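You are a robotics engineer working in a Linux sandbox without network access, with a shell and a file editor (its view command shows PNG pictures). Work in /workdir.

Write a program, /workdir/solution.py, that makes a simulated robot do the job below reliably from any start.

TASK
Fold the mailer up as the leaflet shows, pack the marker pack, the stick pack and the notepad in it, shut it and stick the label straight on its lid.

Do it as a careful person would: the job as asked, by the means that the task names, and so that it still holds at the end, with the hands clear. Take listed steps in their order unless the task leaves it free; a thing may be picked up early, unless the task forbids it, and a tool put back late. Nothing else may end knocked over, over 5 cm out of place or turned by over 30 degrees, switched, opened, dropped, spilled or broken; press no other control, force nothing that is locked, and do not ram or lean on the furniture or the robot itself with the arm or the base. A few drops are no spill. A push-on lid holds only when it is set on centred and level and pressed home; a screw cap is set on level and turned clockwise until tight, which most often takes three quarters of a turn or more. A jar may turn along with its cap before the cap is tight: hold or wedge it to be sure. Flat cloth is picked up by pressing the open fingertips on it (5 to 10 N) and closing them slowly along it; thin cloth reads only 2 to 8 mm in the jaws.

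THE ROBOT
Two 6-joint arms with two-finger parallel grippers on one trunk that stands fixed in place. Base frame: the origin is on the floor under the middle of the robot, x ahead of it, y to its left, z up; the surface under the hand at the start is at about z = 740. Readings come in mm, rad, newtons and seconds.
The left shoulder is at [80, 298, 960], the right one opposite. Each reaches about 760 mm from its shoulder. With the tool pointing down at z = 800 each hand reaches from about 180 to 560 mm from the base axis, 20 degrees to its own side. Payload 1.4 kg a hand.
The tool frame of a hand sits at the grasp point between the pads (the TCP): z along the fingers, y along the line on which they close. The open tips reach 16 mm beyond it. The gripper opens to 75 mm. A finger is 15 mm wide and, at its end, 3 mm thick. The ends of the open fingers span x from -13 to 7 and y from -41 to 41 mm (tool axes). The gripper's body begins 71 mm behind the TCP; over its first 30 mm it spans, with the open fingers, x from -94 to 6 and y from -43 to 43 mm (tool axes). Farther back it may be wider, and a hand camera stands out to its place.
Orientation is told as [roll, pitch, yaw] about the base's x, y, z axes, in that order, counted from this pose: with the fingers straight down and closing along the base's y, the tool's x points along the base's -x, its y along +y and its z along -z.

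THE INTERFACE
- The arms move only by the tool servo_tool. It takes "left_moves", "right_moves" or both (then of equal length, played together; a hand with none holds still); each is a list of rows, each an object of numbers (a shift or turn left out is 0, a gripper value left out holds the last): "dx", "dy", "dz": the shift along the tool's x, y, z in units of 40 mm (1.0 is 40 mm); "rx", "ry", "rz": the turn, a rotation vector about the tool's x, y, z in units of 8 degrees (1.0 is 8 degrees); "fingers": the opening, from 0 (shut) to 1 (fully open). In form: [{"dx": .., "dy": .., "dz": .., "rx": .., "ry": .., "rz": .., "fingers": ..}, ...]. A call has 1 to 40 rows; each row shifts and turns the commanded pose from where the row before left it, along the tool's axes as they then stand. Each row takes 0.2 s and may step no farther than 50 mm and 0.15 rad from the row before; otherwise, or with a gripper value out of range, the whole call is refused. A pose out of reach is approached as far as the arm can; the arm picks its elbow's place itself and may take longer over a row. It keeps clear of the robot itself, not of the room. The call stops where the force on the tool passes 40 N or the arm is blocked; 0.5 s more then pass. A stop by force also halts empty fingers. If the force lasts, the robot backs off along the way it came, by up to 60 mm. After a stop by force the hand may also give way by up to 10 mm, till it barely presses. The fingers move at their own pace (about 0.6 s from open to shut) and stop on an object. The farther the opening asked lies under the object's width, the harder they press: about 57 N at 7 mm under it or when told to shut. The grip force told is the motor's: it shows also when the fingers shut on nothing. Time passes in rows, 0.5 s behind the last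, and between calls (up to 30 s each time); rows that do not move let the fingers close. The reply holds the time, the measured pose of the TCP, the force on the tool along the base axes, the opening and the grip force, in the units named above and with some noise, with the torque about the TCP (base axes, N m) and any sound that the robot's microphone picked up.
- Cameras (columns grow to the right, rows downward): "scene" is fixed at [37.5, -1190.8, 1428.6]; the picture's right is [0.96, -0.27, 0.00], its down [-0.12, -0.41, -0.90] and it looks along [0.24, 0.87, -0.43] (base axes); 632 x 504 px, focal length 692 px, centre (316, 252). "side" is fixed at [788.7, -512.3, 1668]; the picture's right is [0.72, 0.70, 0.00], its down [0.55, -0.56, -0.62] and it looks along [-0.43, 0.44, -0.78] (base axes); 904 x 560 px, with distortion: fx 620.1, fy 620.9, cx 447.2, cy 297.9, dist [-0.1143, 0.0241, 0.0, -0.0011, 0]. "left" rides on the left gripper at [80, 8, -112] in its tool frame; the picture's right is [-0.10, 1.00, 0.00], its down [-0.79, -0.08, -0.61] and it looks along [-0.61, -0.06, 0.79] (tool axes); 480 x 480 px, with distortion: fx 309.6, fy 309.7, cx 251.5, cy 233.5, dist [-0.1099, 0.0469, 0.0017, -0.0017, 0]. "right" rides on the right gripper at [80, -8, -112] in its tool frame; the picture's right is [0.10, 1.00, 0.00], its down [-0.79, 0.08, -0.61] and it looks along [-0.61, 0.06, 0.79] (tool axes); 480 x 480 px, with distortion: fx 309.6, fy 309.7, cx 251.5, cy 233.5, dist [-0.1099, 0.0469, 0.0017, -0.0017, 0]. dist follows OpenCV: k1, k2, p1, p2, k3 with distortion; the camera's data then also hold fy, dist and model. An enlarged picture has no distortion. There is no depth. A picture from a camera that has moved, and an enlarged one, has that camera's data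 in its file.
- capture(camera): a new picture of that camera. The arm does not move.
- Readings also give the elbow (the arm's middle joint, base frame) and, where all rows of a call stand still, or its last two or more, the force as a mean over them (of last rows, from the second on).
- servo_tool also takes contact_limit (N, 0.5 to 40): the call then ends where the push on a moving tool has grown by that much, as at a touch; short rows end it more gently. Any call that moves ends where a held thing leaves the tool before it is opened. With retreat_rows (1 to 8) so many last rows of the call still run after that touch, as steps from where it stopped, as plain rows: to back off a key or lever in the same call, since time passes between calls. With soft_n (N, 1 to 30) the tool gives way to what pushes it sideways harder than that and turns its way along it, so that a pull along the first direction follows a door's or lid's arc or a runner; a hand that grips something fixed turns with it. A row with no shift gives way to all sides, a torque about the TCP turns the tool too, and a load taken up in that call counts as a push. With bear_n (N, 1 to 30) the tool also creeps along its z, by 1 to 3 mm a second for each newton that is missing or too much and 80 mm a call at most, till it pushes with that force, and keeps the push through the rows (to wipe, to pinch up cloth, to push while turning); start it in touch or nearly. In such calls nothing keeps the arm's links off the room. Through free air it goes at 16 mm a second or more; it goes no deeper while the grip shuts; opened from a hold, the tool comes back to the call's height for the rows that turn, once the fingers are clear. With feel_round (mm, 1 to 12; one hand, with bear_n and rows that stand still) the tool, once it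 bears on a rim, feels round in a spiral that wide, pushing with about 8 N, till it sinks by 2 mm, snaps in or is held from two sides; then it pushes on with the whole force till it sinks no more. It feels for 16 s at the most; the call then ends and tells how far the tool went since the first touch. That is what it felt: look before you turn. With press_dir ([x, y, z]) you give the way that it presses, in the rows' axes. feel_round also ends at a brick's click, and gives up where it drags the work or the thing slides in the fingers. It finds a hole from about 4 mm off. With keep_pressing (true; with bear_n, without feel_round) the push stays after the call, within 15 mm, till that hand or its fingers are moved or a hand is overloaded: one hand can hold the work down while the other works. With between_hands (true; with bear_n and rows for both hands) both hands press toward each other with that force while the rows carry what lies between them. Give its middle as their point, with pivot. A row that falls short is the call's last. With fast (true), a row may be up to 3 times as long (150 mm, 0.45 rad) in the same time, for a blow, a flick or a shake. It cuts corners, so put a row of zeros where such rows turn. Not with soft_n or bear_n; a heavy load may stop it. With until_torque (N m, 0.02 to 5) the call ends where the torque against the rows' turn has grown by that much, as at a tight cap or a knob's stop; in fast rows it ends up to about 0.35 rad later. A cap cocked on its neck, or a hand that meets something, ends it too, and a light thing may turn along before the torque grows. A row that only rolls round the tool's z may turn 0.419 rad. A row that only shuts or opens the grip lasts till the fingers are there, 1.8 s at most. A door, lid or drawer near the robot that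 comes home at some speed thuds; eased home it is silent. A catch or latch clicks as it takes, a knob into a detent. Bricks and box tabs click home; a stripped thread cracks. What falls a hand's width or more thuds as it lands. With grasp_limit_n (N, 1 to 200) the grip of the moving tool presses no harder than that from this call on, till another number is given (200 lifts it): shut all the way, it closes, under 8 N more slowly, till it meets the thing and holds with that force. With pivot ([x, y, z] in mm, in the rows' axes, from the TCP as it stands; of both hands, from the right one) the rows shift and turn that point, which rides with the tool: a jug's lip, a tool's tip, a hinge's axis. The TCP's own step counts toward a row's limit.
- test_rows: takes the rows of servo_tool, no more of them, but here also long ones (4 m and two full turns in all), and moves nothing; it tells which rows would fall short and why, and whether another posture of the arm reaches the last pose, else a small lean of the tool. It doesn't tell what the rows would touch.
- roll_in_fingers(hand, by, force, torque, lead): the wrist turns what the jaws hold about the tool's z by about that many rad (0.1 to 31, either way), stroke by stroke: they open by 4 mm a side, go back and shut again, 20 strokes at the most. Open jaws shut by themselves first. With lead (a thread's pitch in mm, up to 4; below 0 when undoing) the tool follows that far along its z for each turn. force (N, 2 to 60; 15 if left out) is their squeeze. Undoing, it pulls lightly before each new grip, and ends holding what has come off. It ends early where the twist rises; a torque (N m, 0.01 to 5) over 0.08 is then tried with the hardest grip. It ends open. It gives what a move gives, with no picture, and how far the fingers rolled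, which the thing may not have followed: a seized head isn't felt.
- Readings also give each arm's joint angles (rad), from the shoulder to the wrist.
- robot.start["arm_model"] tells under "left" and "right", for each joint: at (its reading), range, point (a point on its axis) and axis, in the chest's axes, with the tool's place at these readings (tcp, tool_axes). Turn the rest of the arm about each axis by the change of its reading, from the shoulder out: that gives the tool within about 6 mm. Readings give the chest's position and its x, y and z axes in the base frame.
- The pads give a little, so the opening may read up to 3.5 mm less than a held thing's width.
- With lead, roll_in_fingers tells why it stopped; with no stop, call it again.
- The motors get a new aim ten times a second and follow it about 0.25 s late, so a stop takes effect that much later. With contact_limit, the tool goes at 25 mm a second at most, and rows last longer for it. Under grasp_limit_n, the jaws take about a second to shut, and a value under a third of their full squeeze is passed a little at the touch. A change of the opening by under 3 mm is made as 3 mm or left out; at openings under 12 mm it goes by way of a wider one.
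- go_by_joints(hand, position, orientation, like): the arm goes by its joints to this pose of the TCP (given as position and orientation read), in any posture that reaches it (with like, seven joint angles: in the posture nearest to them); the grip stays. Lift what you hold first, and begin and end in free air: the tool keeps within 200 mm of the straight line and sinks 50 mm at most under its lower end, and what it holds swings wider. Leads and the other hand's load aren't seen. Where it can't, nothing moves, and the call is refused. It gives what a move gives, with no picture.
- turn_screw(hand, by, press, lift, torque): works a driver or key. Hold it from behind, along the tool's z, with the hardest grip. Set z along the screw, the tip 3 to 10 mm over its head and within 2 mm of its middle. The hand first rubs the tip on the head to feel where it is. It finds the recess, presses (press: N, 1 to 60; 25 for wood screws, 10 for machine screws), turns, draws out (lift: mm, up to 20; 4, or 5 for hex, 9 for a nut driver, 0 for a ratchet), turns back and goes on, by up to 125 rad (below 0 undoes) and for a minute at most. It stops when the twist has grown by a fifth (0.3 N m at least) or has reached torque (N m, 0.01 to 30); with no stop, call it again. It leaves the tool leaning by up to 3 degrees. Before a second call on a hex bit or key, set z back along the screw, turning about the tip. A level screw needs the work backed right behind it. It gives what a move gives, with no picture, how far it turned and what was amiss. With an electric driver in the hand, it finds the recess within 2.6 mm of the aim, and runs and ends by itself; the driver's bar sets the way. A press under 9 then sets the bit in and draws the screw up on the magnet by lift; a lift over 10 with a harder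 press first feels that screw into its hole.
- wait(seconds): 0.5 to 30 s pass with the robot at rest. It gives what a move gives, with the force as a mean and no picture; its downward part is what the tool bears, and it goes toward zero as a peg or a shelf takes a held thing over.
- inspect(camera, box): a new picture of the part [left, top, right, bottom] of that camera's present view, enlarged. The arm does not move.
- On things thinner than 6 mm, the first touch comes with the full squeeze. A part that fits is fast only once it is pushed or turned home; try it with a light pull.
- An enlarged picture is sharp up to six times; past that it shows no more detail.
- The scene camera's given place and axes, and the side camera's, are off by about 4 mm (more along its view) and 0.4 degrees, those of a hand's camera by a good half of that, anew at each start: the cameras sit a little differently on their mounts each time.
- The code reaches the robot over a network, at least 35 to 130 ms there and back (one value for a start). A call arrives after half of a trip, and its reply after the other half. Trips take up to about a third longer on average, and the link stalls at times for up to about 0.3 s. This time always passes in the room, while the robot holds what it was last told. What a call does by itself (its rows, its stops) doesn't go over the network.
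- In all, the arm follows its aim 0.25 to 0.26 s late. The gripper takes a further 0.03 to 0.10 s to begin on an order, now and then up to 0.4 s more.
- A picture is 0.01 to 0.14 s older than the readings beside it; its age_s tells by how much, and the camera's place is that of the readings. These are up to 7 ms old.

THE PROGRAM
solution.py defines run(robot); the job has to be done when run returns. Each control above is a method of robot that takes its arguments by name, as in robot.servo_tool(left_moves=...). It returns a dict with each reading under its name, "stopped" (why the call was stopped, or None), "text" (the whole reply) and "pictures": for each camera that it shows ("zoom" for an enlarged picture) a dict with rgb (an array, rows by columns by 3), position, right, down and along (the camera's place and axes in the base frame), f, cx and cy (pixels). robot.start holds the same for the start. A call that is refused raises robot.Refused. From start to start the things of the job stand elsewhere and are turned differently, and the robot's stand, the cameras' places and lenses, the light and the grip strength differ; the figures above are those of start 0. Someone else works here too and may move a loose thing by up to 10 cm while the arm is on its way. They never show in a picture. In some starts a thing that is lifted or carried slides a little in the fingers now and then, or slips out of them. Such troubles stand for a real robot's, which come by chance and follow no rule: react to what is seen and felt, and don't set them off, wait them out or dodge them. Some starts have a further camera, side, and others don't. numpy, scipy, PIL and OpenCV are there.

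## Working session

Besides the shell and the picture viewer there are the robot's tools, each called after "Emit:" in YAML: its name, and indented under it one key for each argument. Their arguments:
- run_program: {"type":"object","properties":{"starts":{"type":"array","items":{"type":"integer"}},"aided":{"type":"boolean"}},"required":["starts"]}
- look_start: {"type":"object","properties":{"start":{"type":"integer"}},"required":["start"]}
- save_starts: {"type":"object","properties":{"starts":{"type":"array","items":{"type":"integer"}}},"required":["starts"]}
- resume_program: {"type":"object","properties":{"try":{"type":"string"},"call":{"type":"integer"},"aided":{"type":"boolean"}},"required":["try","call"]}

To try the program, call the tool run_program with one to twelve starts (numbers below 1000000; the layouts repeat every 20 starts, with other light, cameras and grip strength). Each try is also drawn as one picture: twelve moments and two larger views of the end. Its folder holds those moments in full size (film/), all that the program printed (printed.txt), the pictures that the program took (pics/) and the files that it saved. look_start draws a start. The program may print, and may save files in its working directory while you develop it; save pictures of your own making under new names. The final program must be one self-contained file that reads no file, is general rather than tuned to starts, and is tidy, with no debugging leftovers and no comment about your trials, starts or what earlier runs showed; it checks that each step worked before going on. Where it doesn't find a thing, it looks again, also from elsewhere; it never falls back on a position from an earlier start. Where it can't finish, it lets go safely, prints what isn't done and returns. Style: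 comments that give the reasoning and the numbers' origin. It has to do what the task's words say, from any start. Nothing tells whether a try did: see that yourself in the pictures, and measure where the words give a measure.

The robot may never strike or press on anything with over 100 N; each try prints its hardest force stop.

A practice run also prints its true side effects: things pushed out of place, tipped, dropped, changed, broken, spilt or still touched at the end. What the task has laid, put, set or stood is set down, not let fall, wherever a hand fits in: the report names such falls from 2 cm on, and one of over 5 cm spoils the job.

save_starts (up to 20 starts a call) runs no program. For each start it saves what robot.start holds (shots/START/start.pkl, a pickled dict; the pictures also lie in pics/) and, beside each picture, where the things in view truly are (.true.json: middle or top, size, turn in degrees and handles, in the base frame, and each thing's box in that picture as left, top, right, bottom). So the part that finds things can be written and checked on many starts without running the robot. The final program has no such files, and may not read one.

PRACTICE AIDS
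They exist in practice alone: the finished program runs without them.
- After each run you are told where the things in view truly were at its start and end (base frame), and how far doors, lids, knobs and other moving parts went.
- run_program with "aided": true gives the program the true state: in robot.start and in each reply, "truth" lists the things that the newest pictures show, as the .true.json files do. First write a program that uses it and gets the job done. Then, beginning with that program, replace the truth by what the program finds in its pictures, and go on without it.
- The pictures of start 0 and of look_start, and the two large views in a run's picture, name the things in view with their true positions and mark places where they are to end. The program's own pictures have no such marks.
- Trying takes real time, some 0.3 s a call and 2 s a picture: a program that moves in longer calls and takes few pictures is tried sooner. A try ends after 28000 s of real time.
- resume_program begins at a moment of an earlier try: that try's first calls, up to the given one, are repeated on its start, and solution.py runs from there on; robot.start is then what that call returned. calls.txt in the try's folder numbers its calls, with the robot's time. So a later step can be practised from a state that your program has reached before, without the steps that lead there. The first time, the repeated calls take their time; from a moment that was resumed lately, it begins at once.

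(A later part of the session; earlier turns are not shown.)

```bash
cd /workdir && cat src/c_room.py src/d_eye.py
```

```text
# ------------------------------------------------------- finding room to move

CHEST = (130, 370, 870, 930)      # the plate that carries the arms: front, half width, bottom, top; the robot keeps 30 mm off it
CELL = 5.0                        # mm a cell of the map of the table
MAP = np.stack(np.meshgrid(np.arange(0, 1000, CELL), np.arange(-800, 800, CELL), TABLE, indexing='ij'), -1)[:, :, 0]


def tool_axes(closing, pointing):
    z = unit(pointing)
    y = unit(closing - z * (closing @ z))
    return np.column_stack([np.cross(y, z), y, z])


def leaning(toward, degrees):
    """A direction that points down and leans by so many degrees toward a level one."""
    return sin(degrees) * toward - cos(degrees) * Z


def on_map(values, points):
    cells = np.rint((points[..., :2] - MAP[0, 0, :2]) / CELL).astype(int)
    return values[np.clip(cells[..., 0], 0, len(values) - 1), np.clip(cells[..., 1], 0, values.shape[1] - 1)]


class Room:
    """What stands on the table, and ways for an arm between it."""

    def __init__(self, rig):
        self.rig = rig
        self.box = None
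        self.things = {}        # name -> Block
        self.clutter = np.full(MAP.shape[:2], 1000.0)     # how far each cell is from anything else
        self.holding = {}       # side -> the aim at which that hand holds the mailer

    def gap(self, spheres, boxes):
        """The least distance of an arm from the table, the things and the mailer in each of these
        states. Clutter counts as 300 mm high."""
        gaps, low = [(spheres[:, 2] - spheres[:, 3]).min() - TABLE], spheres[spheres[:, 2] < TABLE + 330]
        if len(low):
            gaps += [min(panel_gaps(low, box).values()) for box in boxes if box]
            gaps += [thing.gap(low) for thing in self.things.values()]
            gaps.append((on_map(self.clutter, low) - low[:, 3]).min() + 10)
        return min(gaps)

    def clearance(self, side, aims, boxes=(), other=None, touching=45, floor=-np.inf):
        """The least gap at these aims, the last mm of the fingers aside; -inf out of reach. The
        count ends early once it is under the floor."""
        least = np.inf
        for aim, bulk in zip(aims, self.rig.arms[side].bulks(aims)):
            if bulk is None:
                return -np.inf
            spheres, (x, y, z, r) = bulk[0], np.vstack(bulk).T
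            chest = np.linalg.norm(np.maximum(0, [x - CHEST[0], abs(y) - CHEST[1], CHEST[2] - z, z - CHEST[3]]), axis=0) - r
            if touching:
                spheres = spheres[(spheres[:, :3] - aim.at) @ aim.rot[:, 2] < -touching]
            least = min(least, 3 * (chest.min() - 30), self.gap(spheres, [aim.box] if aim.box and touching else boxes),
                        np.inf if other is None else arms_gap(bulk, other))
            if least < floor:
                break
        return least

    def best(self, side, plans, boxes=(), other=None, enough=np.inf, **options):
        """Of several lists of aims for one job, the first with enough room or else the one with the most."""
        best = plans[0], -np.inf
        for plan in plans:
            room = self.clearance(side, plan, boxes, other, floor=best[1], **options)
            if room > best[1]:
                best = plan, room
            if room >= enough:
                break
        return best

    def park(self, side, gap=None):
        """A place out to the hand's own side, above all that stands on the table."""
        return Aim((290, 330 if side == 'left' else -330, TABLE + 190), DOWN, self.rig.arms[side].aim.gap if gap is None else gap)

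    def make_way(self, side, aims, margin):
        """Parks the other hand, unless it holds the mailer, if it is near these aims."""
        other = OTHER[side]
        if other not in self.holding and arms_gap(self.rig.arms[side].sweep(aims), self.rig.arms[other].sweep()) < margin:
            self.travel(other, self.park(other), make_way=False)

    def way(self, side, goal, margin):
        """Aims through free air to a goal: straight, over the top or by way of the hand's own side,
        whichever comes first with that margin; else the best of these and some chance detours."""
        arm, chance = self.rig.arms[side], np.random.default_rng(0)
        start, park = arm.aim.but(push=0 * Z), self.park(side, goal.gap)
        up = lambda aim, height: aim.but(max(0, TABLE + height - aim.at[2]) * Z)
        front = lambda aim: aim.but(-60 * X + 30 * Z)
        near = lambda aim: aim.but(chance.normal(0, 45, 3) - chance.uniform(0, 90) * aim.rot[:, 2])
        ways = [[], [up(start, 90), up(goal, 90)], [up(start, 150), up(goal, 150)], [front(start), front(goal)],
                [park], [up(start, 130), park, up(goal, 130)], [front(start), park, front(goal)],
                [up(start, 270), up(goal, 270)], [park, up(goal, 270)], [up(start, 270), park]]
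        ways += [[near(start), *[near(park)] * (i % 2), near(goal)] for i in range(40)]
        others, best = self.rig.arms[OTHER[side]].sweep(), (-np.inf, None)
        enough = min(margin, *[self.clearance(side, [aim], [self.box], others, 0) - 2 for aim in (start, goal)])
        for way in ways:
            if best[1] is None or arm.reaches(way):
                path = [aim for a, b in zip([start] + way, way + [goal]) for aim in arm.between(a, b)]
                room = self.clearance(side, path, [self.box], others, 0, best[0])
                if room > best[0] or best[1] is None:
                    best = room, path
                if room >= enough:
                    break
        return best[1]

    def travel(self, side, goal, margin=14, make_way=True, **options):
        """Takes a hand to a goal; if it is held up, once more with a wider margin."""
        arm = self.rig.arms[side]
        arm.correct()
        for more in (0, 20):
            if make_way:
                self.make_way(side, arm.between(arm.aim, goal), 20 + 2 * more)
            if arm.unsure:
                self.rig.pin(side)
            if self.rig.move({side: self.way(side, goal, margin + more)}, **options):
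                return True
        return False


# ---------------------------------------------------------------- the cameras

LENS_RAY = unit(vec(-0.37, 0, 0.97))     # in tool axes: the middle of what the fingers leave free
SIDES = 10                               # no outline has more corners


def looks_like(kind, rgb):
    """Tests of colour, on red and blue against green as shares of the brightness, and on the
    brightness against that of the table. The limits lie between the values measured in pictures."""
    red, green, blue = rgb[:3]
    red, blue, light = (red - green) / (red + green + blue + 30), (blue - green) / (red + green + blue + 30), rgb[3]
    if kind == 'card':
        return np.minimum(red, 0) - blue > 0.115
    if kind == 'table':
        return np.maximum(red, blue) < -0.025
    if kind == 'notepad':
        return (red > 0.05) & (blue > -0.02) & (red > blue + 0.045)
    if kind == 'stick pack':
        return (red > 0.01) & (blue > 0.035) & (blue > red - 0.035)
    grey = (np.maximum(red, blue) > -0.03) & (abs(red) < 0.06) & (abs(blue) < 0.06)
    return grey & {'label': light > 1.25, 'feeder': light < 1.1, 'marker pack': True}[kind]


def camera_pose(picture):
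    axes = np.column_stack([picture[name] for name in ('right', 'down', 'along')])
    return vec(*picture['position']), Rotation.from_matrix(axes).as_matrix()


def view_aim(target, heading, slope, distance, roll=0.0, gap=0.0):
    """An aim from which a hand's camera looks at a point: along a heading, so many degrees down."""
    level = vec(cos(heading), sin(heading), 0)
    rot = tool_axes(np.cross(Z, level), leaning(level, 90 - slope - 21)) @ turn(LENS_RAY, roll)
    return Aim(target - distance * rot @ LENS_RAY - rot @ (vec(80, 0, -112) - 16 * Z), rot, gap)


@functools.cache
def rim(outline):
    """For a convex outline: points every 5 mm on it with their outward normals, and its sides as
    rows (normal x, normal y, distance)."""
    corners = np.array(outline, float)
    points, normals, sides = [], [], []
    for a, b in zip(corners, np.roll(corners, -1, 0)):
        normal = unit(vec(b[1] - a[1], a[0] - b[0]))
        normal *= np.sign(normal @ (a - corners.mean(0)))
        count = int(np.linalg.norm(b - a) / 5)
        points += [a + (b - a) * (i + 0.5) / count for i in range(count)]
        normals += [normal] * count
        sides.append([*normal, normal @ a])
    flat = lambda rows: np.c_[np.reshape(rows, (-1, 2)), np.zeros(len(rows))]
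    return flat(points), flat(normals), np.array(sides + sides[:1] * (SIDES - len(sides)))


class Solid:
    """A thing as convex slabs, for casting rays at it."""

    def __init__(self, thing):
        self.slabs = thing.slabs()
        self.rots, self.shifts = (np.array([slab[i] for slab in self.slabs]) for i in (0, 1))
        self.halves = vec(*[slab[3] / 2 for slab in self.slabs])

    def place(self, index, local):
        return np.einsum('nij,nj->ni', self.rots[index], local) + self.shifts[index]

    def hits(self, eye, points):
        """For each ray from the eye through a point and each slab: how far behind the point the ray
        enters the slab, in mm; inf where it misses."""
        sides = np.array([rim(slab[2])[2] for slab in self.slabs])
        faces = np.tile([[0, 0, 1.0], [0, 0, -1]], (len(sides), 1, 1))
        normals = np.concatenate([sides * (1, 1, 0), faces], 1) @ self.rots.transpose(0, 2, 1)
        room = np.c_[sides[..., 2], self.halves, self.halves] + np.einsum('spk,sk->sp', normals, self.shifts - eye)
        depth = np.linalg.norm(points - eye, axis=1)
        rate = np.tensordot(((points - eye) / depth[:, None]).astype(np.float32), normals.astype(np.float32), (1, 2)) + 1e-9
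        reach = room.astype(np.float32) / rate
        enter, leave = np.where(rate < 0, reach, 0).max(2), np.where(rate > 0, reach, np.inf).min(2)
        return np.where(enter < leave, enter - depth[:, None], np.inf)

    def edges(self, eye):
        """Points on the rims of the faces that look toward the eye, as (slab, place in the slab,
        way out of the face across the ray, whether no part of the thing lies beyond)."""
        rims = [rim(slab[2]) for slab in self.slabs]
        index = np.concatenate([np.full(len(points), i) for i, (points, _, _) in enumerate(rims)])
        local, normal = (np.vstack([own[i] for own in rims]) for i in (0, 1))
        facing = np.sign(np.einsum('sk,sk->s', eye - self.shifts, self.rots[:, :, 2]))
        local = local + np.outer((facing * self.halves)[index], Z)
        points, normal = self.place(index, local), np.einsum('nij,nj->ni', self.rots[index], normal)
        rays = (points - eye) / np.linalg.norm(points - eye, axis=1)[:, None]
        way = np.cross(np.cross(normal, self.rots[index, :, 2]), rays)
        slant = np.linalg.norm(way, axis=1)
        way *= (np.sign((way * normal).sum(1)) / np.maximum(slant, 1e-6))[:, None]
        own = index[:, None] == np.arange(len(self.slabs))
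        inside, beyond = (np.where(own, np.inf, self.hits(eye, points + step * way)).min(1) for step in (-1, 3))
        keep = (inside > -1) & (beyond > 8) & (slant > 0.3)
        return index[keep], local[keep], way[keep], np.isinf(beyond[keep])


class Camera:
    def __init__(self, picture, arm):
        self.first, self.arm, self.seat = picture, arm, camera_pose(picture)
        self.error = np.zeros(6)        # how it sits on its mount: shift and turn in its own axes
        self.gains = np.ones(3, np.float32)        # what takes the colour cast out of its pictures
        if arm:
            (position, axes), (tcp, rot) = self.seat, arm.reading
            self.seat = rot.T @ (position - tcp), rot.T @ axes


class View:
    """One picture, and where its camera truly stood: for a hand's camera, at the joint angles q."""

    def __init__(self, camera, picture, q, spheres):
        self.camera, self.rgb, self.q = camera, picture['rgb'], q
        self.lens = picture['f'], picture.get('fy', picture['f']), picture['cx'], picture['cy']
        self.distortion = picture.get('dist')
        self.play = np.zeros(6)         # how far the joints were off for this picture alone
        self.errors = [camera.error] + ([self.play, camera.arm.error] if camera.arm else [])
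        self.hidden, self.maps = self.cover(spheres), {}

    def pose(self):
        camera, (position, axes) = self.camera, self.camera.seat
        if camera.arm:
            tcp, rot = camera.arm.chain.off_by(camera.arm.error).pose(self.q + self.play)
            position, axes = tcp + rot @ position, rot @ axes
        return position + axes @ camera.error[:3], axes @ turn(camera.error[3:])

    def project(self, points):
        eye, axes = self.pose()
        x, y, z = np.moveaxis((points - eye) @ axes, -1, 0)
        x, y = (np.clip(value / np.maximum(z, 1e-3), -1.2, 1.2) for value in (x, y))
        if self.distortion is not None:
            k1, k2, p1, p2, k3 = self.distortion
            r = x * x + y * y
            gain = 1 + r * (k1 + r * (k2 + r * k3))
            x, y = x * gain + 2 * p1 * x * y + p2 * (r + 2 * x * x), y * gain + p1 * (r + 2 * y * y) + 2 * p2 * x * y
        return np.stack([self.lens[0] * x + self.lens[2], self.lens[1] * y + self.lens[3]], -1).astype(np.float32)

    def cover(self, spheres):
        """The part of the picture that these spheres may fill."""
        eye, axes = self.pose()
        depth = (spheres[:, :3] - eye) @ axes[:, 2]
        spheres, depth = spheres[depth > 25], depth[depth > 25]
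        mask = np.zeros(self.rgb.shape[:2], np.uint8)
        for pixel, radius in zip(self.project(spheres[:, :3]), self.lens[0] * ((spheres[:, 3] + 3) / depth + 0.01)):
            cv2.circle(mask, tuple(map(int, pixel)), int(radius), 1, -1)
        return mask

    def layers(self):
        """Red, green, blue, and the brightness as a multiple of the table's."""
        rgb = self.rgb * self.camera.gains
        light = rgb.sum(2)
        green = looks_like('table', [*np.moveaxis(rgb, 2, 0), light]) & (self.hidden == 0)
        return np.dstack([rgb, light / (np.percentile(light[green], 65) if green.sum() > 3000 else 330)])

    def free(self, pixels):
        return cv2.remap(self.hidden, pixels, None, cv2.INTER_NEAREST, borderValue=1) == 0

    def colours(self, points):
        """The layers at a 2-D array of points, and whether nothing of the robot is before them."""
        pixels = self.project(points)
        layers = cv2.remap(self.layers, pixels, None, cv2.INTER_LINEAR, borderMode=cv2.BORDER_REPLICATE)
        return np.moveaxis(layers, 2, 0), self.free(pixels)

    def votes(self, kind, points):
        """1 for the points that have the colour of this kind, -1 for the others, 0 for unseen ones."""
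        rgb, free = self.colours(points)
        return free * (np.float32(2) * looks_like(kind, rgb) - 1)

    def overlap(self, kind, hulls):
        """How many more pixels of this kind than others the hulls of these sets of points cover;
        counted at half the size and without distortion."""
        (eye, axes), (fx, fy, cx, cy) = self.pose(), self.lens
        if kind not in self.maps:
            v, u = np.mgrid[:len(self.rgb):2, :self.rgb.shape[1]:2]
            self.maps[kind] = self.votes(kind, eye + np.stack([(u - cx) / fx, (v - cy) / fy, np.ones(u.shape)], -1) @ axes.T)
        mask = np.zeros(self.maps[kind].shape, np.uint8)
        for points in hulls:
            ahead = (points - eye) @ axes
            pixels = ahead[:, :2] / np.maximum(ahead[:, 2:], 20) * (fx, fy) + (cx, cy)
            cv2.fillConvexPoly(mask, cv2.convexHull(np.int32(pixels * 8)), 1, shift=4)
        return self.maps[kind][mask > 0].sum()

    def match(self, solid, reach):
        """Looks across each edge of the mailer, so many mm each way, for the nearest step from card
        to something else. Gives the edge points in sight and the steps' offsets (nan: none)."""
        eye, _ = self.pose()
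        index, local, way, clear = solid.edges(eye)
        points = solid.place(index, local)
        seen = clear & self.free(self.project(points[None]))[0] if len(points) else clear
        index, local, way, points = index[seen], local[seen], way[seen], points[seen]
        if not len(points):
            return index, local, way, np.zeros(0)
        pixel = np.linalg.norm(points - eye, axis=1).mean() / self.lens[0]
        step = max(pixel, 0.5, reach / 25)
        offsets = step * np.arange(-int(reach / step) - 5, int(reach / step) + 6)
        (red, green, blue, _), free = self.colours(points[:, None] + offsets[:, None] * way[:, None])
        yellow = np.minimum(red, green) - blue
        card, drop = yellow / (red + green + blue + 30), yellow[:, :-2] - yellow[:, 2:]
        before, peak, after = drop[:, 2:-4], drop[:, 3:-3], drop[:, 4:-2]
        good = ((peak >= before) & (peak > after) & (peak > 0.2 * yellow[:, 1:-7]) & (card[:, 1:-7] > 0.13)
                & (card[:, 8:] < 0.1) & free[:, :-8] & free[:, 8:])
        places = offsets[4:-4] + step * (after - before) / np.maximum(2 * (2 * peak - before - after), 1e-6)
        best = np.where(good, abs(places), np.inf).argmin(1)[:, None]
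        found = np.where(good.any(1), np.take_along_axis(places, best, 1)[:, 0], np.nan)
        return index, local, way, found


def fit(thing, loose, views, errors, reaches):
    """Moves a thing till its edges lie on those in the views. loose: name -> how far that value may
    be off. errors: (array, spreads) of camera and arm errors that are adjusted, in place, as well.
    Each round looks for edges within one of the reaches. Gives the thing and what is left of the spreads."""
    change = np.zeros(len(loose))
    arrays = [change] + [array for array, _ in errors]
    starts = np.cumsum([0] + [len(array) for array in arrays])
    spread = np.concatenate([list(loose.values())] + [own for _, own in errors])
    solid_at = lambda values: Solid(thing.moved(dict(zip(loose, values))))
    for reach in reaches:
        solid, nudged = solid_at(change), [solid_at(change + 0.01 * e) for e in np.eye(len(loose))]
        rows, offsets = [np.zeros((0, len(spread)))], [np.zeros(0)]
        for view in views:
            index, local, way, found = view.match(solid, reach)
            index, local, way, found = (part[~np.isnan(found)] for part in (index, local, way, found))
            points, (eye, axes) = solid.place(index, local), view.pose()
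            own = np.zeros((len(points), len(spread)))
            for column, other in enumerate(nudged):
                own[:, column] = ((other.place(index, local) - points) * way).sum(1) / 0.01
            for array, start in zip(arrays[1:], starts[1:]):
                if any(array is mine for mine in view.errors):
                    for i in range(len(array)):
                        array[i] += 1e-4
                        eye2, axes2 = view.pose()
                        array[i] -= 1e-4
                        own[:, start + i] = (((points - eye2) @ axes2 @ axes.T + eye - points) * way).sum(1) / 1e-4
            rows.append(own)
            offsets.append(found)
        rows, offsets, now = np.vstack(rows) * spread, np.concatenate(offsets), np.concatenate(arrays) / spread
        step, scale = np.zeros(len(spread)), max(reach / 4, 0.7)
        for _ in range(6):      # neighbouring points share their errors, so each counts as if off by 2 scales
            weighed = rows.T / (4 * scale ** 2 * (1 + ((offsets - rows @ step) / scale) ** 2))
            normal = weighed @ rows + np.eye(len(spread))
            step = np.linalg.solve(normal, weighed @ offsets - now)
        for array, start in zip(arrays, starts):
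            array += (step * spread)[start:start + len(array)]
    left = np.sqrt(np.diag(np.linalg.inv(normal))) * spread
    return thing.moved(dict(zip(loose, change))), dict(zip(loose, left))
```

```bash
cd /workdir && cat src/d_find.py src/dev.py exp.py vis.py
```

```text
# ------------------------------------------------------------ finding things

# How far things may be off. Joints, foot and cameras are as the robot's description gives them and
# as pictures of the blank bear out; PLAY is what changes from one posture to the next.
ARM_SPREAD = np.r_[np.radians([0.5, 0.7, 0.5, 3, 2, 2.5]), 2.5, 2.5, 2, np.radians([0.6, 0.5, 0.4])]
PLAY = np.radians([0.12, 0.12, 0.1, 0.25, 0.25, 0.25])
HAND_CAMERA_SPREAD = np.r_[2, 2, 2.5, np.radians([0.15, 0.15, 0.15])]
FIXED_CAMERA_SPREAD = np.r_[3, 3, 5, np.radians([0.3, 0.3, 0.3])]


TABLE_COLOUR = vec(0.76, 1, 0.8)
PACKS = {'marker pack': (140, 40, 20), 'stick pack': (90, 42, 21), 'notepad': (76, 50, 18)}
LABEL, FEEDER = (60, 85, 0), (120, 118, 75)
FEEDER_BEHIND = 40.5        # the feeder's middle from the label's, along the label's y


def evidence(views, kind, points):
    """The mean vote of the views that show each of these points."""
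    votes = np.array([view.votes(kind, points) for view in views])
    return votes.sum(0) / np.maximum(abs(votes).sum(0), 1)


def snug(thing, kind, views, **steps):
    """Moves a thing, at first by these steps, till it covers the most of its colour in the views."""
    steps = steps or dict(x=6, y=6, yaw=4)
    moved = lambda change: thing.moved(dict(zip(steps, change)))
    return moved(climb(lambda change: sum(view.overlap(kind, hulls) for hulls in [moved(change).hulls()] for view in views),
                       np.zeros(len(steps)), list(steps.values()), 4))


def find_block(views, kind, size, lift=0.0, within=True):
    """The block of this size and colour on the map, or None."""
    scores = ndimage.grey_closing(evidence(views, kind, MAP + (lift + size[2] / 2) * Z), 4)     # over print and stripes
    agreement, cell, yaw = search(np.where(within, scores, np.minimum(scores, 0)), CELL, [Block(0, 0, 0, size).outline], 22, range(0, 180, 6))
    return snug(Block(*MAP[cell][:2], yaw, size, lift), kind, views) if agreement > 0.45 else None


def stamp(outlines, yaw, cell, half):
    """Convex outlines, turned and filled on a square grid that has its middle at their origin."""
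    image = np.zeros((2 * half + 1, 2 * half + 1), np.uint8)
    for outline in outlines:
        corners = np.array(outline) @ turn(Z, yaw)[:2, :2].T / cell + half
        cv2.fillConvexPoly(image, np.int32(16 * corners[:, ::-1]), 1, shift=4)
    return image


def search(scores, cell, outlines, ring, yaws):
    """Where and how turned a shape best covers the high scores, with low ones in a ring around it:
    (agreement from -1 to 1, cell, yaw)."""
    half, best = int((np.linalg.norm(np.vstack(outlines), axis=1).max() + ring) / cell) + 1, (-np.inf,)
    for yaw in yaws:
        inside = stamp(outlines, yaw, cell, half)
        around = (ndimage.distance_transform_edt(1 - inside) * cell <= ring) & (inside == 0)
        pattern = np.float32(inside / inside.sum() - around / around.sum()) / 2
        agreement = cv2.filter2D(scores, -1, pattern, borderType=cv2.BORDER_CONSTANT)
        if agreement.max() > best[0]:
            best = agreement.max(), np.unravel_index(agreement.argmax(), scores.shape), yaw
    return best


class Eyes:
    def __init__(self, rig, room):
        self.rig, self.room = rig, room
        self.cameras = {name: Camera(picture, rig.arms.get(name)) for name, picture in rig.robot.start['pictures'].items()}
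        self.fixed = [name for name in self.cameras if name not in OTHER]

    def view(self, name, picture, q=None):
        """Of its own arm a hand's camera shows only the jaws and what they carry."""
        spheres = []
        for side, arm in self.rig.arms.items():
            jaws = np.vstack([arm.load, gripper_spheres(round(arm.gap))])
            spheres.append(placed(jaws, *arm.true.pose(q)) if side == name else arm.true.spheres(arm.q, arm.gap, arm.load))
        return View(self.cameras[name], picture, q, np.vstack(spheres))

    def take(self, name, target=None, radius=0):
        """A new picture; that of a fixed camera is enlarged to show so many mm around a target."""
        camera, robot = self.cameras[name], self.rig.robot
        if camera.arm:
            picture = robot.capture(camera=name)['pictures'][name]
            position, axes = camera_pose(picture)
            rot = axes @ camera.seat[1].T
            return self.view(name, picture, camera.arm.chain.solve(position - rot @ camera.seat[0], rot, camera.arm.q)[0])
        if target is not None:
            size = vec(*camera.first['rgb'].shape[1::-1])
            half = radius * camera.first['f'] / np.linalg.norm(target - camera.seat[0]) * size / size[0]
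            middle = self.view(name, camera.first).project(target)
            box = np.r_[np.maximum(middle - half, 0), np.minimum(middle + half, size)].astype(int)
            if (box[2:] - box[:2]).min() > 40:
                return self.view(name, robot.inspect(camera=name, box=box.tolist())['pictures']['zoom'])
        return self.view(name, robot.capture(camera=name)['pictures'][name])

    def take_from(self, side, aim):
        self.room.travel(side, aim.but(gap=self.rig.arms[side].aim.gap), margin=25)
        self.rig.wait(1)        # an arm still moves when its call returns, and a picture is older than its readings
        return self.take(side)

    def aloft(self, side, x, y, heading, slope):
        """The aim from which a hand sees a place on its side of the table from as far as it can."""
        sign = 1 if side == 'left' else -1
        aims = [[view_aim(vec(x, sign * y, TABLE), sign * heading, slope, distance)] for distance in range(540, 280, -20)]
        return self.room.best(side, aims, [self.room.box], enough=25, touching=0)[0][0]

    def find_blank(self):
        """Looks over the table with all cameras, in the middle and then farther to the sides."""
        views = []
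        for y, heading in ((60, -25), (330, 0)):
            for side in OTHER:
                self.room.travel(side, self.aloft(side, 430, y, heading, 52))
            views += [self.take(name) for name in self.cameras]
            agreement, cell, yaw = search(evidence(views, 'card', MAP), CELL, BLANK, 40, range(0, 360, 4))
            if agreement > 0.5:
                return Mailer(*MAP[cell][:2], wrap(yaw))
        raise Unfinished('the mailer is not in sight')

    def lock(self, view, reaches):
        """Moves a view onto the blank's outline and tells if that worked."""
        box, camera = self.room.box, view.camera
        view.play[:] = 0
        fit(box, {}, [view], [(view.play, 10 * PLAY) if camera.arm else (camera.error, 3 * FIXED_CAMERA_SPREAD)], reaches)
        hits = abs(view.match(Solid(box), 4)[3]) < 2
        return hits.sum() > max(60, 0.7 * len(hits))

    def calibration_aims(self, side, count):
        """Aims that show most of the blank, in postures that lie far apart."""
        arm, box, chance, found = self.rig.arms[side], self.room.box, np.random.default_rng(0), []
        outline = np.array([box.at(*corner) for corner in np.vstack(BLANK)])
        for _ in range(500):
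            aim = view_aim(box.at(*chance.uniform((-80, 0), (80, 130))), *chance.uniform((-130, 35, 290, -35), (130, 88, 430, 35)))
            if len(found) < 60 and aim.at[0] < 480 and self.room.clearance(side, [aim], [box], touching=0) > 50:
                q = arm.joints_for(aim)[0]
                view = self.view(side, self.cameras[side].first, q)
                if view.free(view.project(outline[None])).mean() > 0.6:
                    found.append((q, aim))
        chosen = found[:1]
        while len(chosen) < min(count, len(found)):
            chosen.append(max(found, key=lambda own: min(np.linalg.norm(own[0] - q) for q, _ in chosen)))
        return [aim for _, aim in sorted(chosen, key=lambda own: own[0][5])]

    def calibrate(self):
        """The flat blank is a known shape on a known plane: pictures of it from many postures tell
        how far the arms and the cameras are off. Tells whether the pictures agree."""
        room, views = self.room, []
        for side in OTHER:
            room.travel(side, room.park(side))
        views += [self.take(name, room.box.at(0, 80), 380) for name in self.fixed]
        for side in OTHER:
            views += [self.take_from(side, aim) for aim in self.calibration_aims(side, 11)]
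            room.travel(side, room.park(side))
        return self.adjust(views)

    def balance(self, views):
        """Takes each camera's colour cast from the table around the blank."""
        for camera in self.cameras.values():
            samples = [np.zeros((4, 0))]
            for view in views:
                if view.camera is camera:
                    rgb, free = view.colours(MAP[60:140:2, 60:260:2])
                    samples.append(rgb[:, free & looks_like('table', rgb)])
                    del view.layers
            red, green, blue, _ = np.hstack(samples)
            if len(red) > 200:
                camera.gains *= TABLE_COLOUR / np.median([red / green, green / green, blue / green], axis=1)

    def adjust(self, views):
        arms, room = self.rig.arms.values(), self.room
        self.balance(views)
        hulls = room.box.hulls()
        for arm in arms:        # most of an arm's error lies in its wrist
            def overlap(offsets):
                arm.error[3:6] = offsets
                return sum(view.overlap('card', hulls) for view in views if view.camera.arm is arm)
            arm.error[3:6] = climb(overlap, arm.error[3:6].copy(), np.radians([4, 4, 4]), 2)
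        for reaches in ((30, 20, 12, 12, 8, 5, 4), (12, 8, 5, 4)):
            locked = [view for view in views if self.lock(view, reaches)]
            moving = [view for view in locked if view.camera.arm]
            errors = [(arm.error, ARM_SPREAD) for arm in arms] + [(view.play, PLAY) for view in moving]
            errors += [(own.error, HAND_CAMERA_SPREAD if own.arm else FIXED_CAMERA_SPREAD) for own in self.cameras.values()]
            room.box, _ = fit(room.box, dict(x=30, y=30, yaw=5), locked, errors, (12, 8, 5, 3, 3))
            for arm in arms:
                arm.correct()
        return len(moving) > 0.7 * len(views) and np.mean([(view.play / PLAY) ** 2 for view in moving]) < 2

    def raster(self, swing=0):
        """Steep views of the whole table: at a slant its top and the packs' turn white with glare."""
        views = []
        for side in OTHER:
            for x, y, heading, slope in ((320, 500, 25, 66), (560, 520, 15, 54), (560, 260, 0, 56), (320, 240, -10, 68), (600, 40, -25, 50)):
                views.append(self.take_from(side, self.aloft(side, x, y, heading + swing, slope)))
            self.room.travel(side, self.room.park(side))
        return views

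    def find_label(self, views):
        """The label and, on the side where the picture is dark, the feeder that it juts out from."""
        label = find_block(views, 'label', LABEL, FEEDER[2])
        if label:
            ways = [label, label.moved({'yaw': 180})]
            feeders = [Block(*own.at(0, FEEDER_BEHIND)[:2], own.yaw, FEEDER) for own in ways]
            best = np.argmax([sum(view.overlap('feeder', feeder.hulls()) for view in views) for feeder in feeders])
            self.label = ways[best]
            self.room.things['feeder'] = Block(*self.label.at(0, 28.5)[:2], self.label.yaw, (120, 142, 77))
        return label

    def map_table(self, views):
        """The table's near edge shows as a row of the map in which, in one view or another, no cell
        is green. Clutter is whatever no view shows as table and is too big to be a line or a stain."""
        room = self.room
        votes = np.array([np.maximum(view.votes('table', MAP), view.votes('card', MAP)) for view in views])
        for thing in room.things.values():
            votes[:, thing.flat_gap(MAP) < thing.size[2] + 8] = 0
        middle = (abs(MAP[0, :, 1]) < 450)
        bare = (votes.min(0) < 0)[:, middle].sum(1) / np.maximum((evidence(views, 'card', MAP) < 0)[:, middle].sum(1), 1)
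        room.edge = max([x for x, share in zip(MAP[:, 0, 0], bare) if share > 0.7 and x < room.box.x], default=150) + CELL
        clutter = (votes.max(0) < 1) & (votes.min(0) < 0) & (MAP[..., 0] > room.edge + 100)
        room.clutter = CELL * ndimage.distance_transform_edt(~ndimage.binary_opening(clutter, np.ones((8, 8))))
        green = (votes.max(0) > 0) | np.any([thing.flat_gap(MAP) < 30 for thing in room.things.values()], 0)
        room.green = CELL * ndimage.distance_transform_edt(ndimage.binary_closing(green, np.ones((5, 5))) & (MAP[..., 0] > room.edge))

    def on_table(self):
        return (MAP[..., 0] > self.room.edge) & (self.room.things['feeder'].flat_gap(MAP) > 5)

    def survey(self):
        room = self.room
        for _ in range(3):
            room.box = self.find_blank()
            if self.calibrate():
                break
        else:
            raise Unfinished('the pictures of the blank do not agree')
        views = []
        for _ in range(2):
            views += self.raster(40 * bool(views))
            if self.find_label(views):
                self.map_table(views)
                room.things |= {name: found for name, size in PACKS.items() if (found := find_block(views, name, size, within=self.on_table()))}
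                if len(room.things) > len(PACKS):
                    return self.map_table(views)
        raise Unfinished('not in sight: ' + ', '.join(name for name in ('feeder', *PACKS) if name not in room.things))

    def find_pack(self, name, side, from_here=False):
        """Looks for a pack from where the hand is, then from above its last place, then everywhere."""
        room, sign = self.room, 1 if side == 'left' else -1
        thing = room.things[name]

        def here():
            self.rig.wait(1)
            return [self.take(side)]

        def above():
            return [self.take_from(side, self.aloft(side, thing.x, sign * thing.y, 0, np.interp(thing.x, (400, 700), (72, 52))))]

        for look, far in [(here, 120)] * from_here + [(above, 220), (self.raster, 2000)]:
            found = find_block(look(), name, thing.size, thing.lift, self.on_table() & (np.linalg.norm(MAP - thing.at(0, 0), axis=-1) < far))
            if found:
                room.things[name] = found
                return found
        raise Unfinished(f'the {name} is out of sight')

    def telling_aim(self, side, box, loose, known):
        """The aim from which a hand's camera adds the most to what is known of the loose values (a
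        normal matrix), and what will then be known."""
        arm, hulls, sign = self.rig.arms[side], dict(zip(PANELS, box.hulls())), 1 if side == 'left' else -1
        target = np.vstack([hulls[name] for name in ['base', *loose] if name in hulls]).mean(0)
        solid, nudged = Solid(box), [Solid(box.moved({name: 0.01 * spread})) for name, spread in loose.items()]
        other, best = self.rig.arms[OTHER[side]].sweep(), (np.inf, None, known)
        for heading, slope in itertools.product((-95, -60, -25, 15), (30, 48, 70)):
            aim = view_aim(target, sign * heading, slope, 350)
            if self.room.clearance(side, [aim], [box], other, 0) > 20:
                view = self.view(side, self.cameras[side].first, arm.joints_for(aim)[0])
                index, local, way, clear = solid.edges(view.pose()[0])
                points = solid.place(index, local)
                rates = np.array([((own.place(index, local) - points) * way).sum(1) / 0.01 for own in nudged])
                normal = known + rates * view.free(view.project(points[None]))[0] * np.where(clear, 0.05, 0.015) @ rates.T
                best = min(best, (np.trace(np.linalg.inv(normal)), aim, normal), key=lambda own: own[0])
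        return best[1:]

    def track(self, expected):
        box, views = self.room.box.but(expected), []
        loose = dict(x=15, y=15, yaw=6) | dict.fromkeys(expected, 20)
        known, self.room.box = np.eye(len(loose)), box
        for side in OTHER:
            if side not in self.room.holding:
                aim, known = self.telling_aim(side, box, loose, known)
                if aim:
                    views.append(self.take_from(side, aim))
        views += [self.take(name, box.at(0, 60, 30), 330) for name in self.fixed]
        self.room.box = self.locate(box, expected, views)
import pickle, os, sys, time, io, traceback
np.set_printoptions(precision=1, suppress=True, linewidth=200)
LOG = open('log.txt', 'w') if not globals().get('OFFLINE') else sys.stdout
def log(*a): print(*a, file=LOG); LOG.flush()
def I(v): return '(' + ','.join(str(int(round(x))) for x in v) + ')'
TRUE = {'front wall': 'front', 'back wall': 'back', 'lid': 'lid', 'tuck flap': 'flap'}
for w, m in (('left', '-'), ('right', '+')):
    TRUE.update({f'{w} front ear': 'front ear' + m, f'{w} back ear': 'back ear' + m, f'{w} outer wall': 'outer' + m,
                 f'{w} wall top': 'top' + m, f'{w} inner wall': 'inner' + m, f'{w} lid wing': 'wing' + m})
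class Spy:
    """wraps the robot: counts calls, follows the truth"""
    def __init__(s, robot):
        s.robot = robot; s.n = 0; s.start = robot.start; s.box = Mailer(0, 0, 0); s.Refused = robot.Refused; s.tilt = 0; s.things = {}
        s.note(robot.start)
    def note(s, r):
        for t in r.get('truth') or []:
            n = t['name']; s.things[n] = t
            if n == 'mailer': s.box.x, s.box.y, s.box.yaw, s.tilt = *t['centre'][:2], t['yaw'], t['tilt']
            elif 'now' in t: s.box.folds[TRUE.get(n[7:], n[7:])] = t['now']
    def state(s, b=None):
        b = b or s.box
        return f"[{b.x:.0f},{b.y:.0f},{b.yaw:.0f}{' t%d' % s.tilt if s.tilt and b is s.box else ''}] " + ' '.join(f"{k.replace(' ear', 'E')}={v:.0f}" for k, v in b.folds.items() if abs(v) > 1 and (abs(v - 90) > 4 or k in ('lid', 'flap', 'wing+', 'wing-') or b.folds['inner+'] + b.folds['inner-'] < 120))
    def __getattr__(s, name):
        if name.startswith('__'): raise AttributeError(name)
        def call(**kw):
            r = getattr(s.robot, name)(**kw); s.n += 1; s.note(r); return r
        return call
class DevRig(Rig):
    verbose = False; prev = {}
    def changes(s):
        b = s.robot.box; now = {'at': (round(b.x), round(b.y), round(b.yaw), s.robot.tilt), **{k: round(v) for k, v in b.folds.items()}}
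        out = ' '.join(f"{k.replace(' ear', 'E')}={v}".replace(', ', ',') for k, v in now.items() if s.prev.get(k, 0) != v); s.prev = now
        return out
    def move(s, paths, *a_, **kw):
        last = {side: ([path] if isinstance(path, Aim) else path)[-1] for side, path in paths.items()}
        miss = max(s.arms[side].joints_for(a)[1] for side, a in last.items())
        ok = super().move(paths, *a_, **kw); b = s.room.box or s.robot.box; r = s.reply
        if s.verbose or not ok or miss > 1 or 'leant' in r['text']:
            g = arms_gap(*[a.sweep() for a in s.arms.values()]); here = {side: s.arms[side].here(a.finger).at for side, a in last.items()}
            txt = ' '.join(f"{side[0]}{I(b.local(here[side]))} e{I((here[side] - a.at) @ b.axes)} F{I(s.arms[side].force @ b.axes)} o{s.arms[side].gap:.0f}" for side, a in last.items())
            log(f"  #{s.robot.n} {sys._getframe(1).f_code.co_name if sys._getframe(1).f_code.co_name != 'go' else sys._getframe(2).f_code.co_name}", txt, f'HANDS{g:.0f}' if g < 0 else '', f'IK{miss:.0f}' if miss > 1 else '', s.words()[:90], '>', s.changes())
        return ok
    def take(s, r):
        if r.get('stopped'): log(f'  #{s.robot.n} STOP:', str(r['stopped'])[:100])
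        for l in r['text'].split('\n'):
            if 'out of reach' in l: log(f'  #{s.robot.n} SHORT', l.replace('out of reach, approached as far as the arm can', '')[:130], '<'.join(f.name for f in traceback.extract_stack()[-7:-2][::-1] if f.name not in ('move', 'go')), {k[0]: I(np.degrees(a.chain.solve(*a.chain.pose(vec(*r[k + '_joint angles'])[MOVING]), vec(*r[k + '_joint angles'])[MOVING])[0])) for k, a in s.arms.items()})
        return super().take(r)
    def touch(s, side, aim, **kw):
        v, s.verbose = s.verbose, False; out = super().touch(side, aim, **kw); s.verbose = v
        log(f'  #{s.robot.n} touch', side, None if out is None else round(out.at[2] - TABLE, 1))
        return out
    def words(s): return ' | '.join(l[:110] for l in s.reply['text'].split('\n') if not l.startswith(('left_', 'right_', 'chest', 'clock', 'left joints', 'right joints', 'stops so far', 'stopped')))
REC = []
class DevEyes(Eyes):
    tag = ''
    def take(s, name, *a, **k):
        v = super().take(name, *a, **k); spy = s.rig.robot
        v.name, v.tag, v.n, v.truth, v.things, v.tilt = name, s.tag, spy.n, spy.box.but({}), dict(spy.things), spy.tilt; REC.append(v)
        return v
    def locate(s, box, expected, views):
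        spy = s.rig.robot; true = spy.box.but({})
        LOOKS.append(dict(tag=s.tag, n=spy.n, box=box, expected=dict(expected), views=views, truth=true, tilt=spy.tilt))
        log(f' #{spy.n} look', len(views), spy.state())
        return true
    def find_pack(s, name, *a, **k):
        f = super().find_pack(name, *a, **k); t = s.rig.robot.things.get(name)
        if t: log(f" #{s.rig.robot.n} {name} seen {I((f.x, f.y, f.yaw))} err {I((f.x - t['centre'][0], f.y - t['centre'][1], wrap(2 * (f.yaw - t['yaw'])) / 2))} z{t['centre'][2] - 740:.0f} t{t['tilt']}")
        return f
LOOKS = []
def W(cls, name, *a): return lambda *t: getattr(cls(*t), name)(*a)
def finish(rig, room, eyes):
    for side in OTHER: room.travel(side, room.park(side))
    for n in eyes.fixed: eyes.take(n, room.box.at(0, 0, 60), 170)
    spy = rig.robot; t = spy.things['label']; log('LABEL', I(spy.box.local(vec(*t['centre']))), 'turn', wrap(t['yaw'] - spy.box.yaw), 'tilt', t['tilt'], t['foot_top_z'], spy.state())
STEPS = [('survey', lambda rig, room, eyes: eyes.survey()), ('lay', W(Packer, 'lay_out')), ('front', W(Folder, 'front_wall')),
         ('fe-', W(Folder, 'front_ear', -1)), ('fe+', W(Folder, 'front_ear', 1)), ('be-', W(Folder, 'back_ear', -1)), ('be+', W(Folder, 'back_ear', 1)),
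         ('sf-', W(Folder, 'side_flap', -1)), ('sf+', W(Folder, 'side_flap', 1)), ('walls', W(Folder, 'walls')),
         *[(n.split()[0], W(Packer, 'pack', n)) for n in PACKS], ('w-', W(Closer, 'wing', -1)), ('w+', W(Closer, 'wing', 1)),
         ('shut', W(Closer, 'tuck_in')), ('label', W(Labeller, 'stick')), ('end', finish)]
def after(name, last=None):
    names = [n for n, _ in STEPS]; return STEPS[names.index(name) + 1:last and names.index(last) + 1]
def drive(robot, steps, source=None, verbose=False):
    '''steps: [(name, fn(team))]; source: 'RUN/name' checkpoint'''
    t0 = time.time(); spy = Spy(robot)
    if source:
        rig, room, eyes, old = fetch(source, robot); rig.robot = spy; vars(spy).update(n=old.n, box=old.box, things=old.things); spy.note(robot.start)
    else:
        rig = DevRig(spy); room = rig.room = Room(rig); eyes = DevEyes(rig, room)
    rig.verbose = verbose
    for a in rig.arms.values(): a.unsure = getattr(a, 'unsure', False)
    try:
        for name, fn in steps:
            eyes.tag = name; fn(rig, room, eyes); log(f'== {name} done, call {spy.n}, {time.time() - t0:.0f}s real, clock {rig.reply["clock"]:.0f}')
            store('cp_' + name.replace(' ', '_'), (rig, room, eyes, spy), robot)
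    except Exception:
        log(traceback.format_exc()[-900:] if not isinstance(sys.exc_info()[1], Unfinished) else 'UNFINISHED ' + str(sys.exc_info()[1]))
    finally:
        store('looks', LOOKS, robot); store('rec', [v for v in REC if v.tag != 'survey' and not any(v in l['views'] for l in LOOKS)], robot)
View.__getstate__ = lambda s: {**{k: v for k, v in vars(s).items() if k not in ('layers', 'card_map')}, 'maps': {}}
class Png:
    def __init__(s, a): s.data = cv2.imencode('.png', a)[1].tobytes()
class Saver(pickle.Pickler):
    def persistent_id(s, o):
        if isinstance(o, type) and globals().get(o.__name__) is o: return o.__name__
        if o is s.robot or o is getattr(s.robot, 'Refused', s): return '@robot' if o is s.robot else '@refused'
    def reducer_override(s, o):
        if isinstance(o, np.ndarray) and o.dtype == np.uint8 and o.size > 1e5: return Decode, (Png(o).data,)
        return NotImplemented
class Decode:
    def __new__(cls, data): return cv2.imdecode(np.frombuffer(data, np.uint8), -1)
class Loader(pickle.Unpickler):
    def persistent_load(s, n): return s.robot if n == '@robot' else getattr(s.robot, 'Refused', None) if n == '@refused' else globals()[n]
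def store(name, obj, robot):
    with open(name + '.pkl', 'wb') as f: p = Saver(f); p.robot = robot; p.dump(obj)
def fetch(path, robot=NotImplemented):
    u = Loader(open('/workdir/runs/' + path + '.pkl', 'rb')); u.robot = robot; return u.load()
def run(robot):
    drive(robot, after('sf+'), '084_start2/cp_sf+', True)
import glob,types
OFFLINE=True
for f in sorted(glob.glob('/workdir/src/[a-c]_*.py'))+['/workdir/src/d_eye.py','/workdir/src/d_find.py']+sorted(glob.glob('/workdir/src/[e-j]_*.py'))+['/workdir/src/dev.py']: exec(compile(open(f).read(),f,'exec'))
def bgr(v,size=480):
    im=v.rgb[:,:,::-1].copy(); im[v.hidden>0,0]=np.minimum(255,im[v.hidden>0,0].astype(int)+60)
    k=size/im.shape[1]; return cv2.resize(im,None,fx=k,fy=k,interpolation=cv2.INTER_AREA if k<1 else cv2.INTER_CUBIC),k
def dots(im,k,pix,col,r=14):
    for p in pix: cv2.circle(im,tuple(int(x*16) for x in (p+.5)*k-.5),r,col,-1,cv2.LINE_AA,4)
def draw(v,thing=None,reach=3,size=480,text=''):
    im,k=bgr(v,size)
    if thing is not None:
        s=Solid(thing); i,l,w,f=v.match(s,reach)[:4]; pix=v.project(s.place(i,l))
        dots(im,k,pix[np.isnan(f)],(0,0,255)); dots(im,k,pix[abs(f)<1.5],(255,255,255)); dots(im,k,pix[abs(f)>=1.5],(255,0,255))
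    out=np.zeros((size,size,3),np.uint8); out[:min(size,im.shape[0])]=im[:size]; cv2.putText(out,text,(3,14),0,.5,(0,255,255),1); return out
def sheet(ims,cols,name='v/a.png'):
    ims=ims+[ims[0]*0]*(-len(ims)%cols); cv2.imwrite('/workdir/'+name,np.vstack([np.hstack(ims[i:i+cols]) for i in range(0,len(ims),cols)]))
def runs(n): return sorted([d.split('/')[-1] for d in glob.glob(f'/workdir/runs/{n:03d}_*')],key=lambda d:int(d.split('start')[1]))
```

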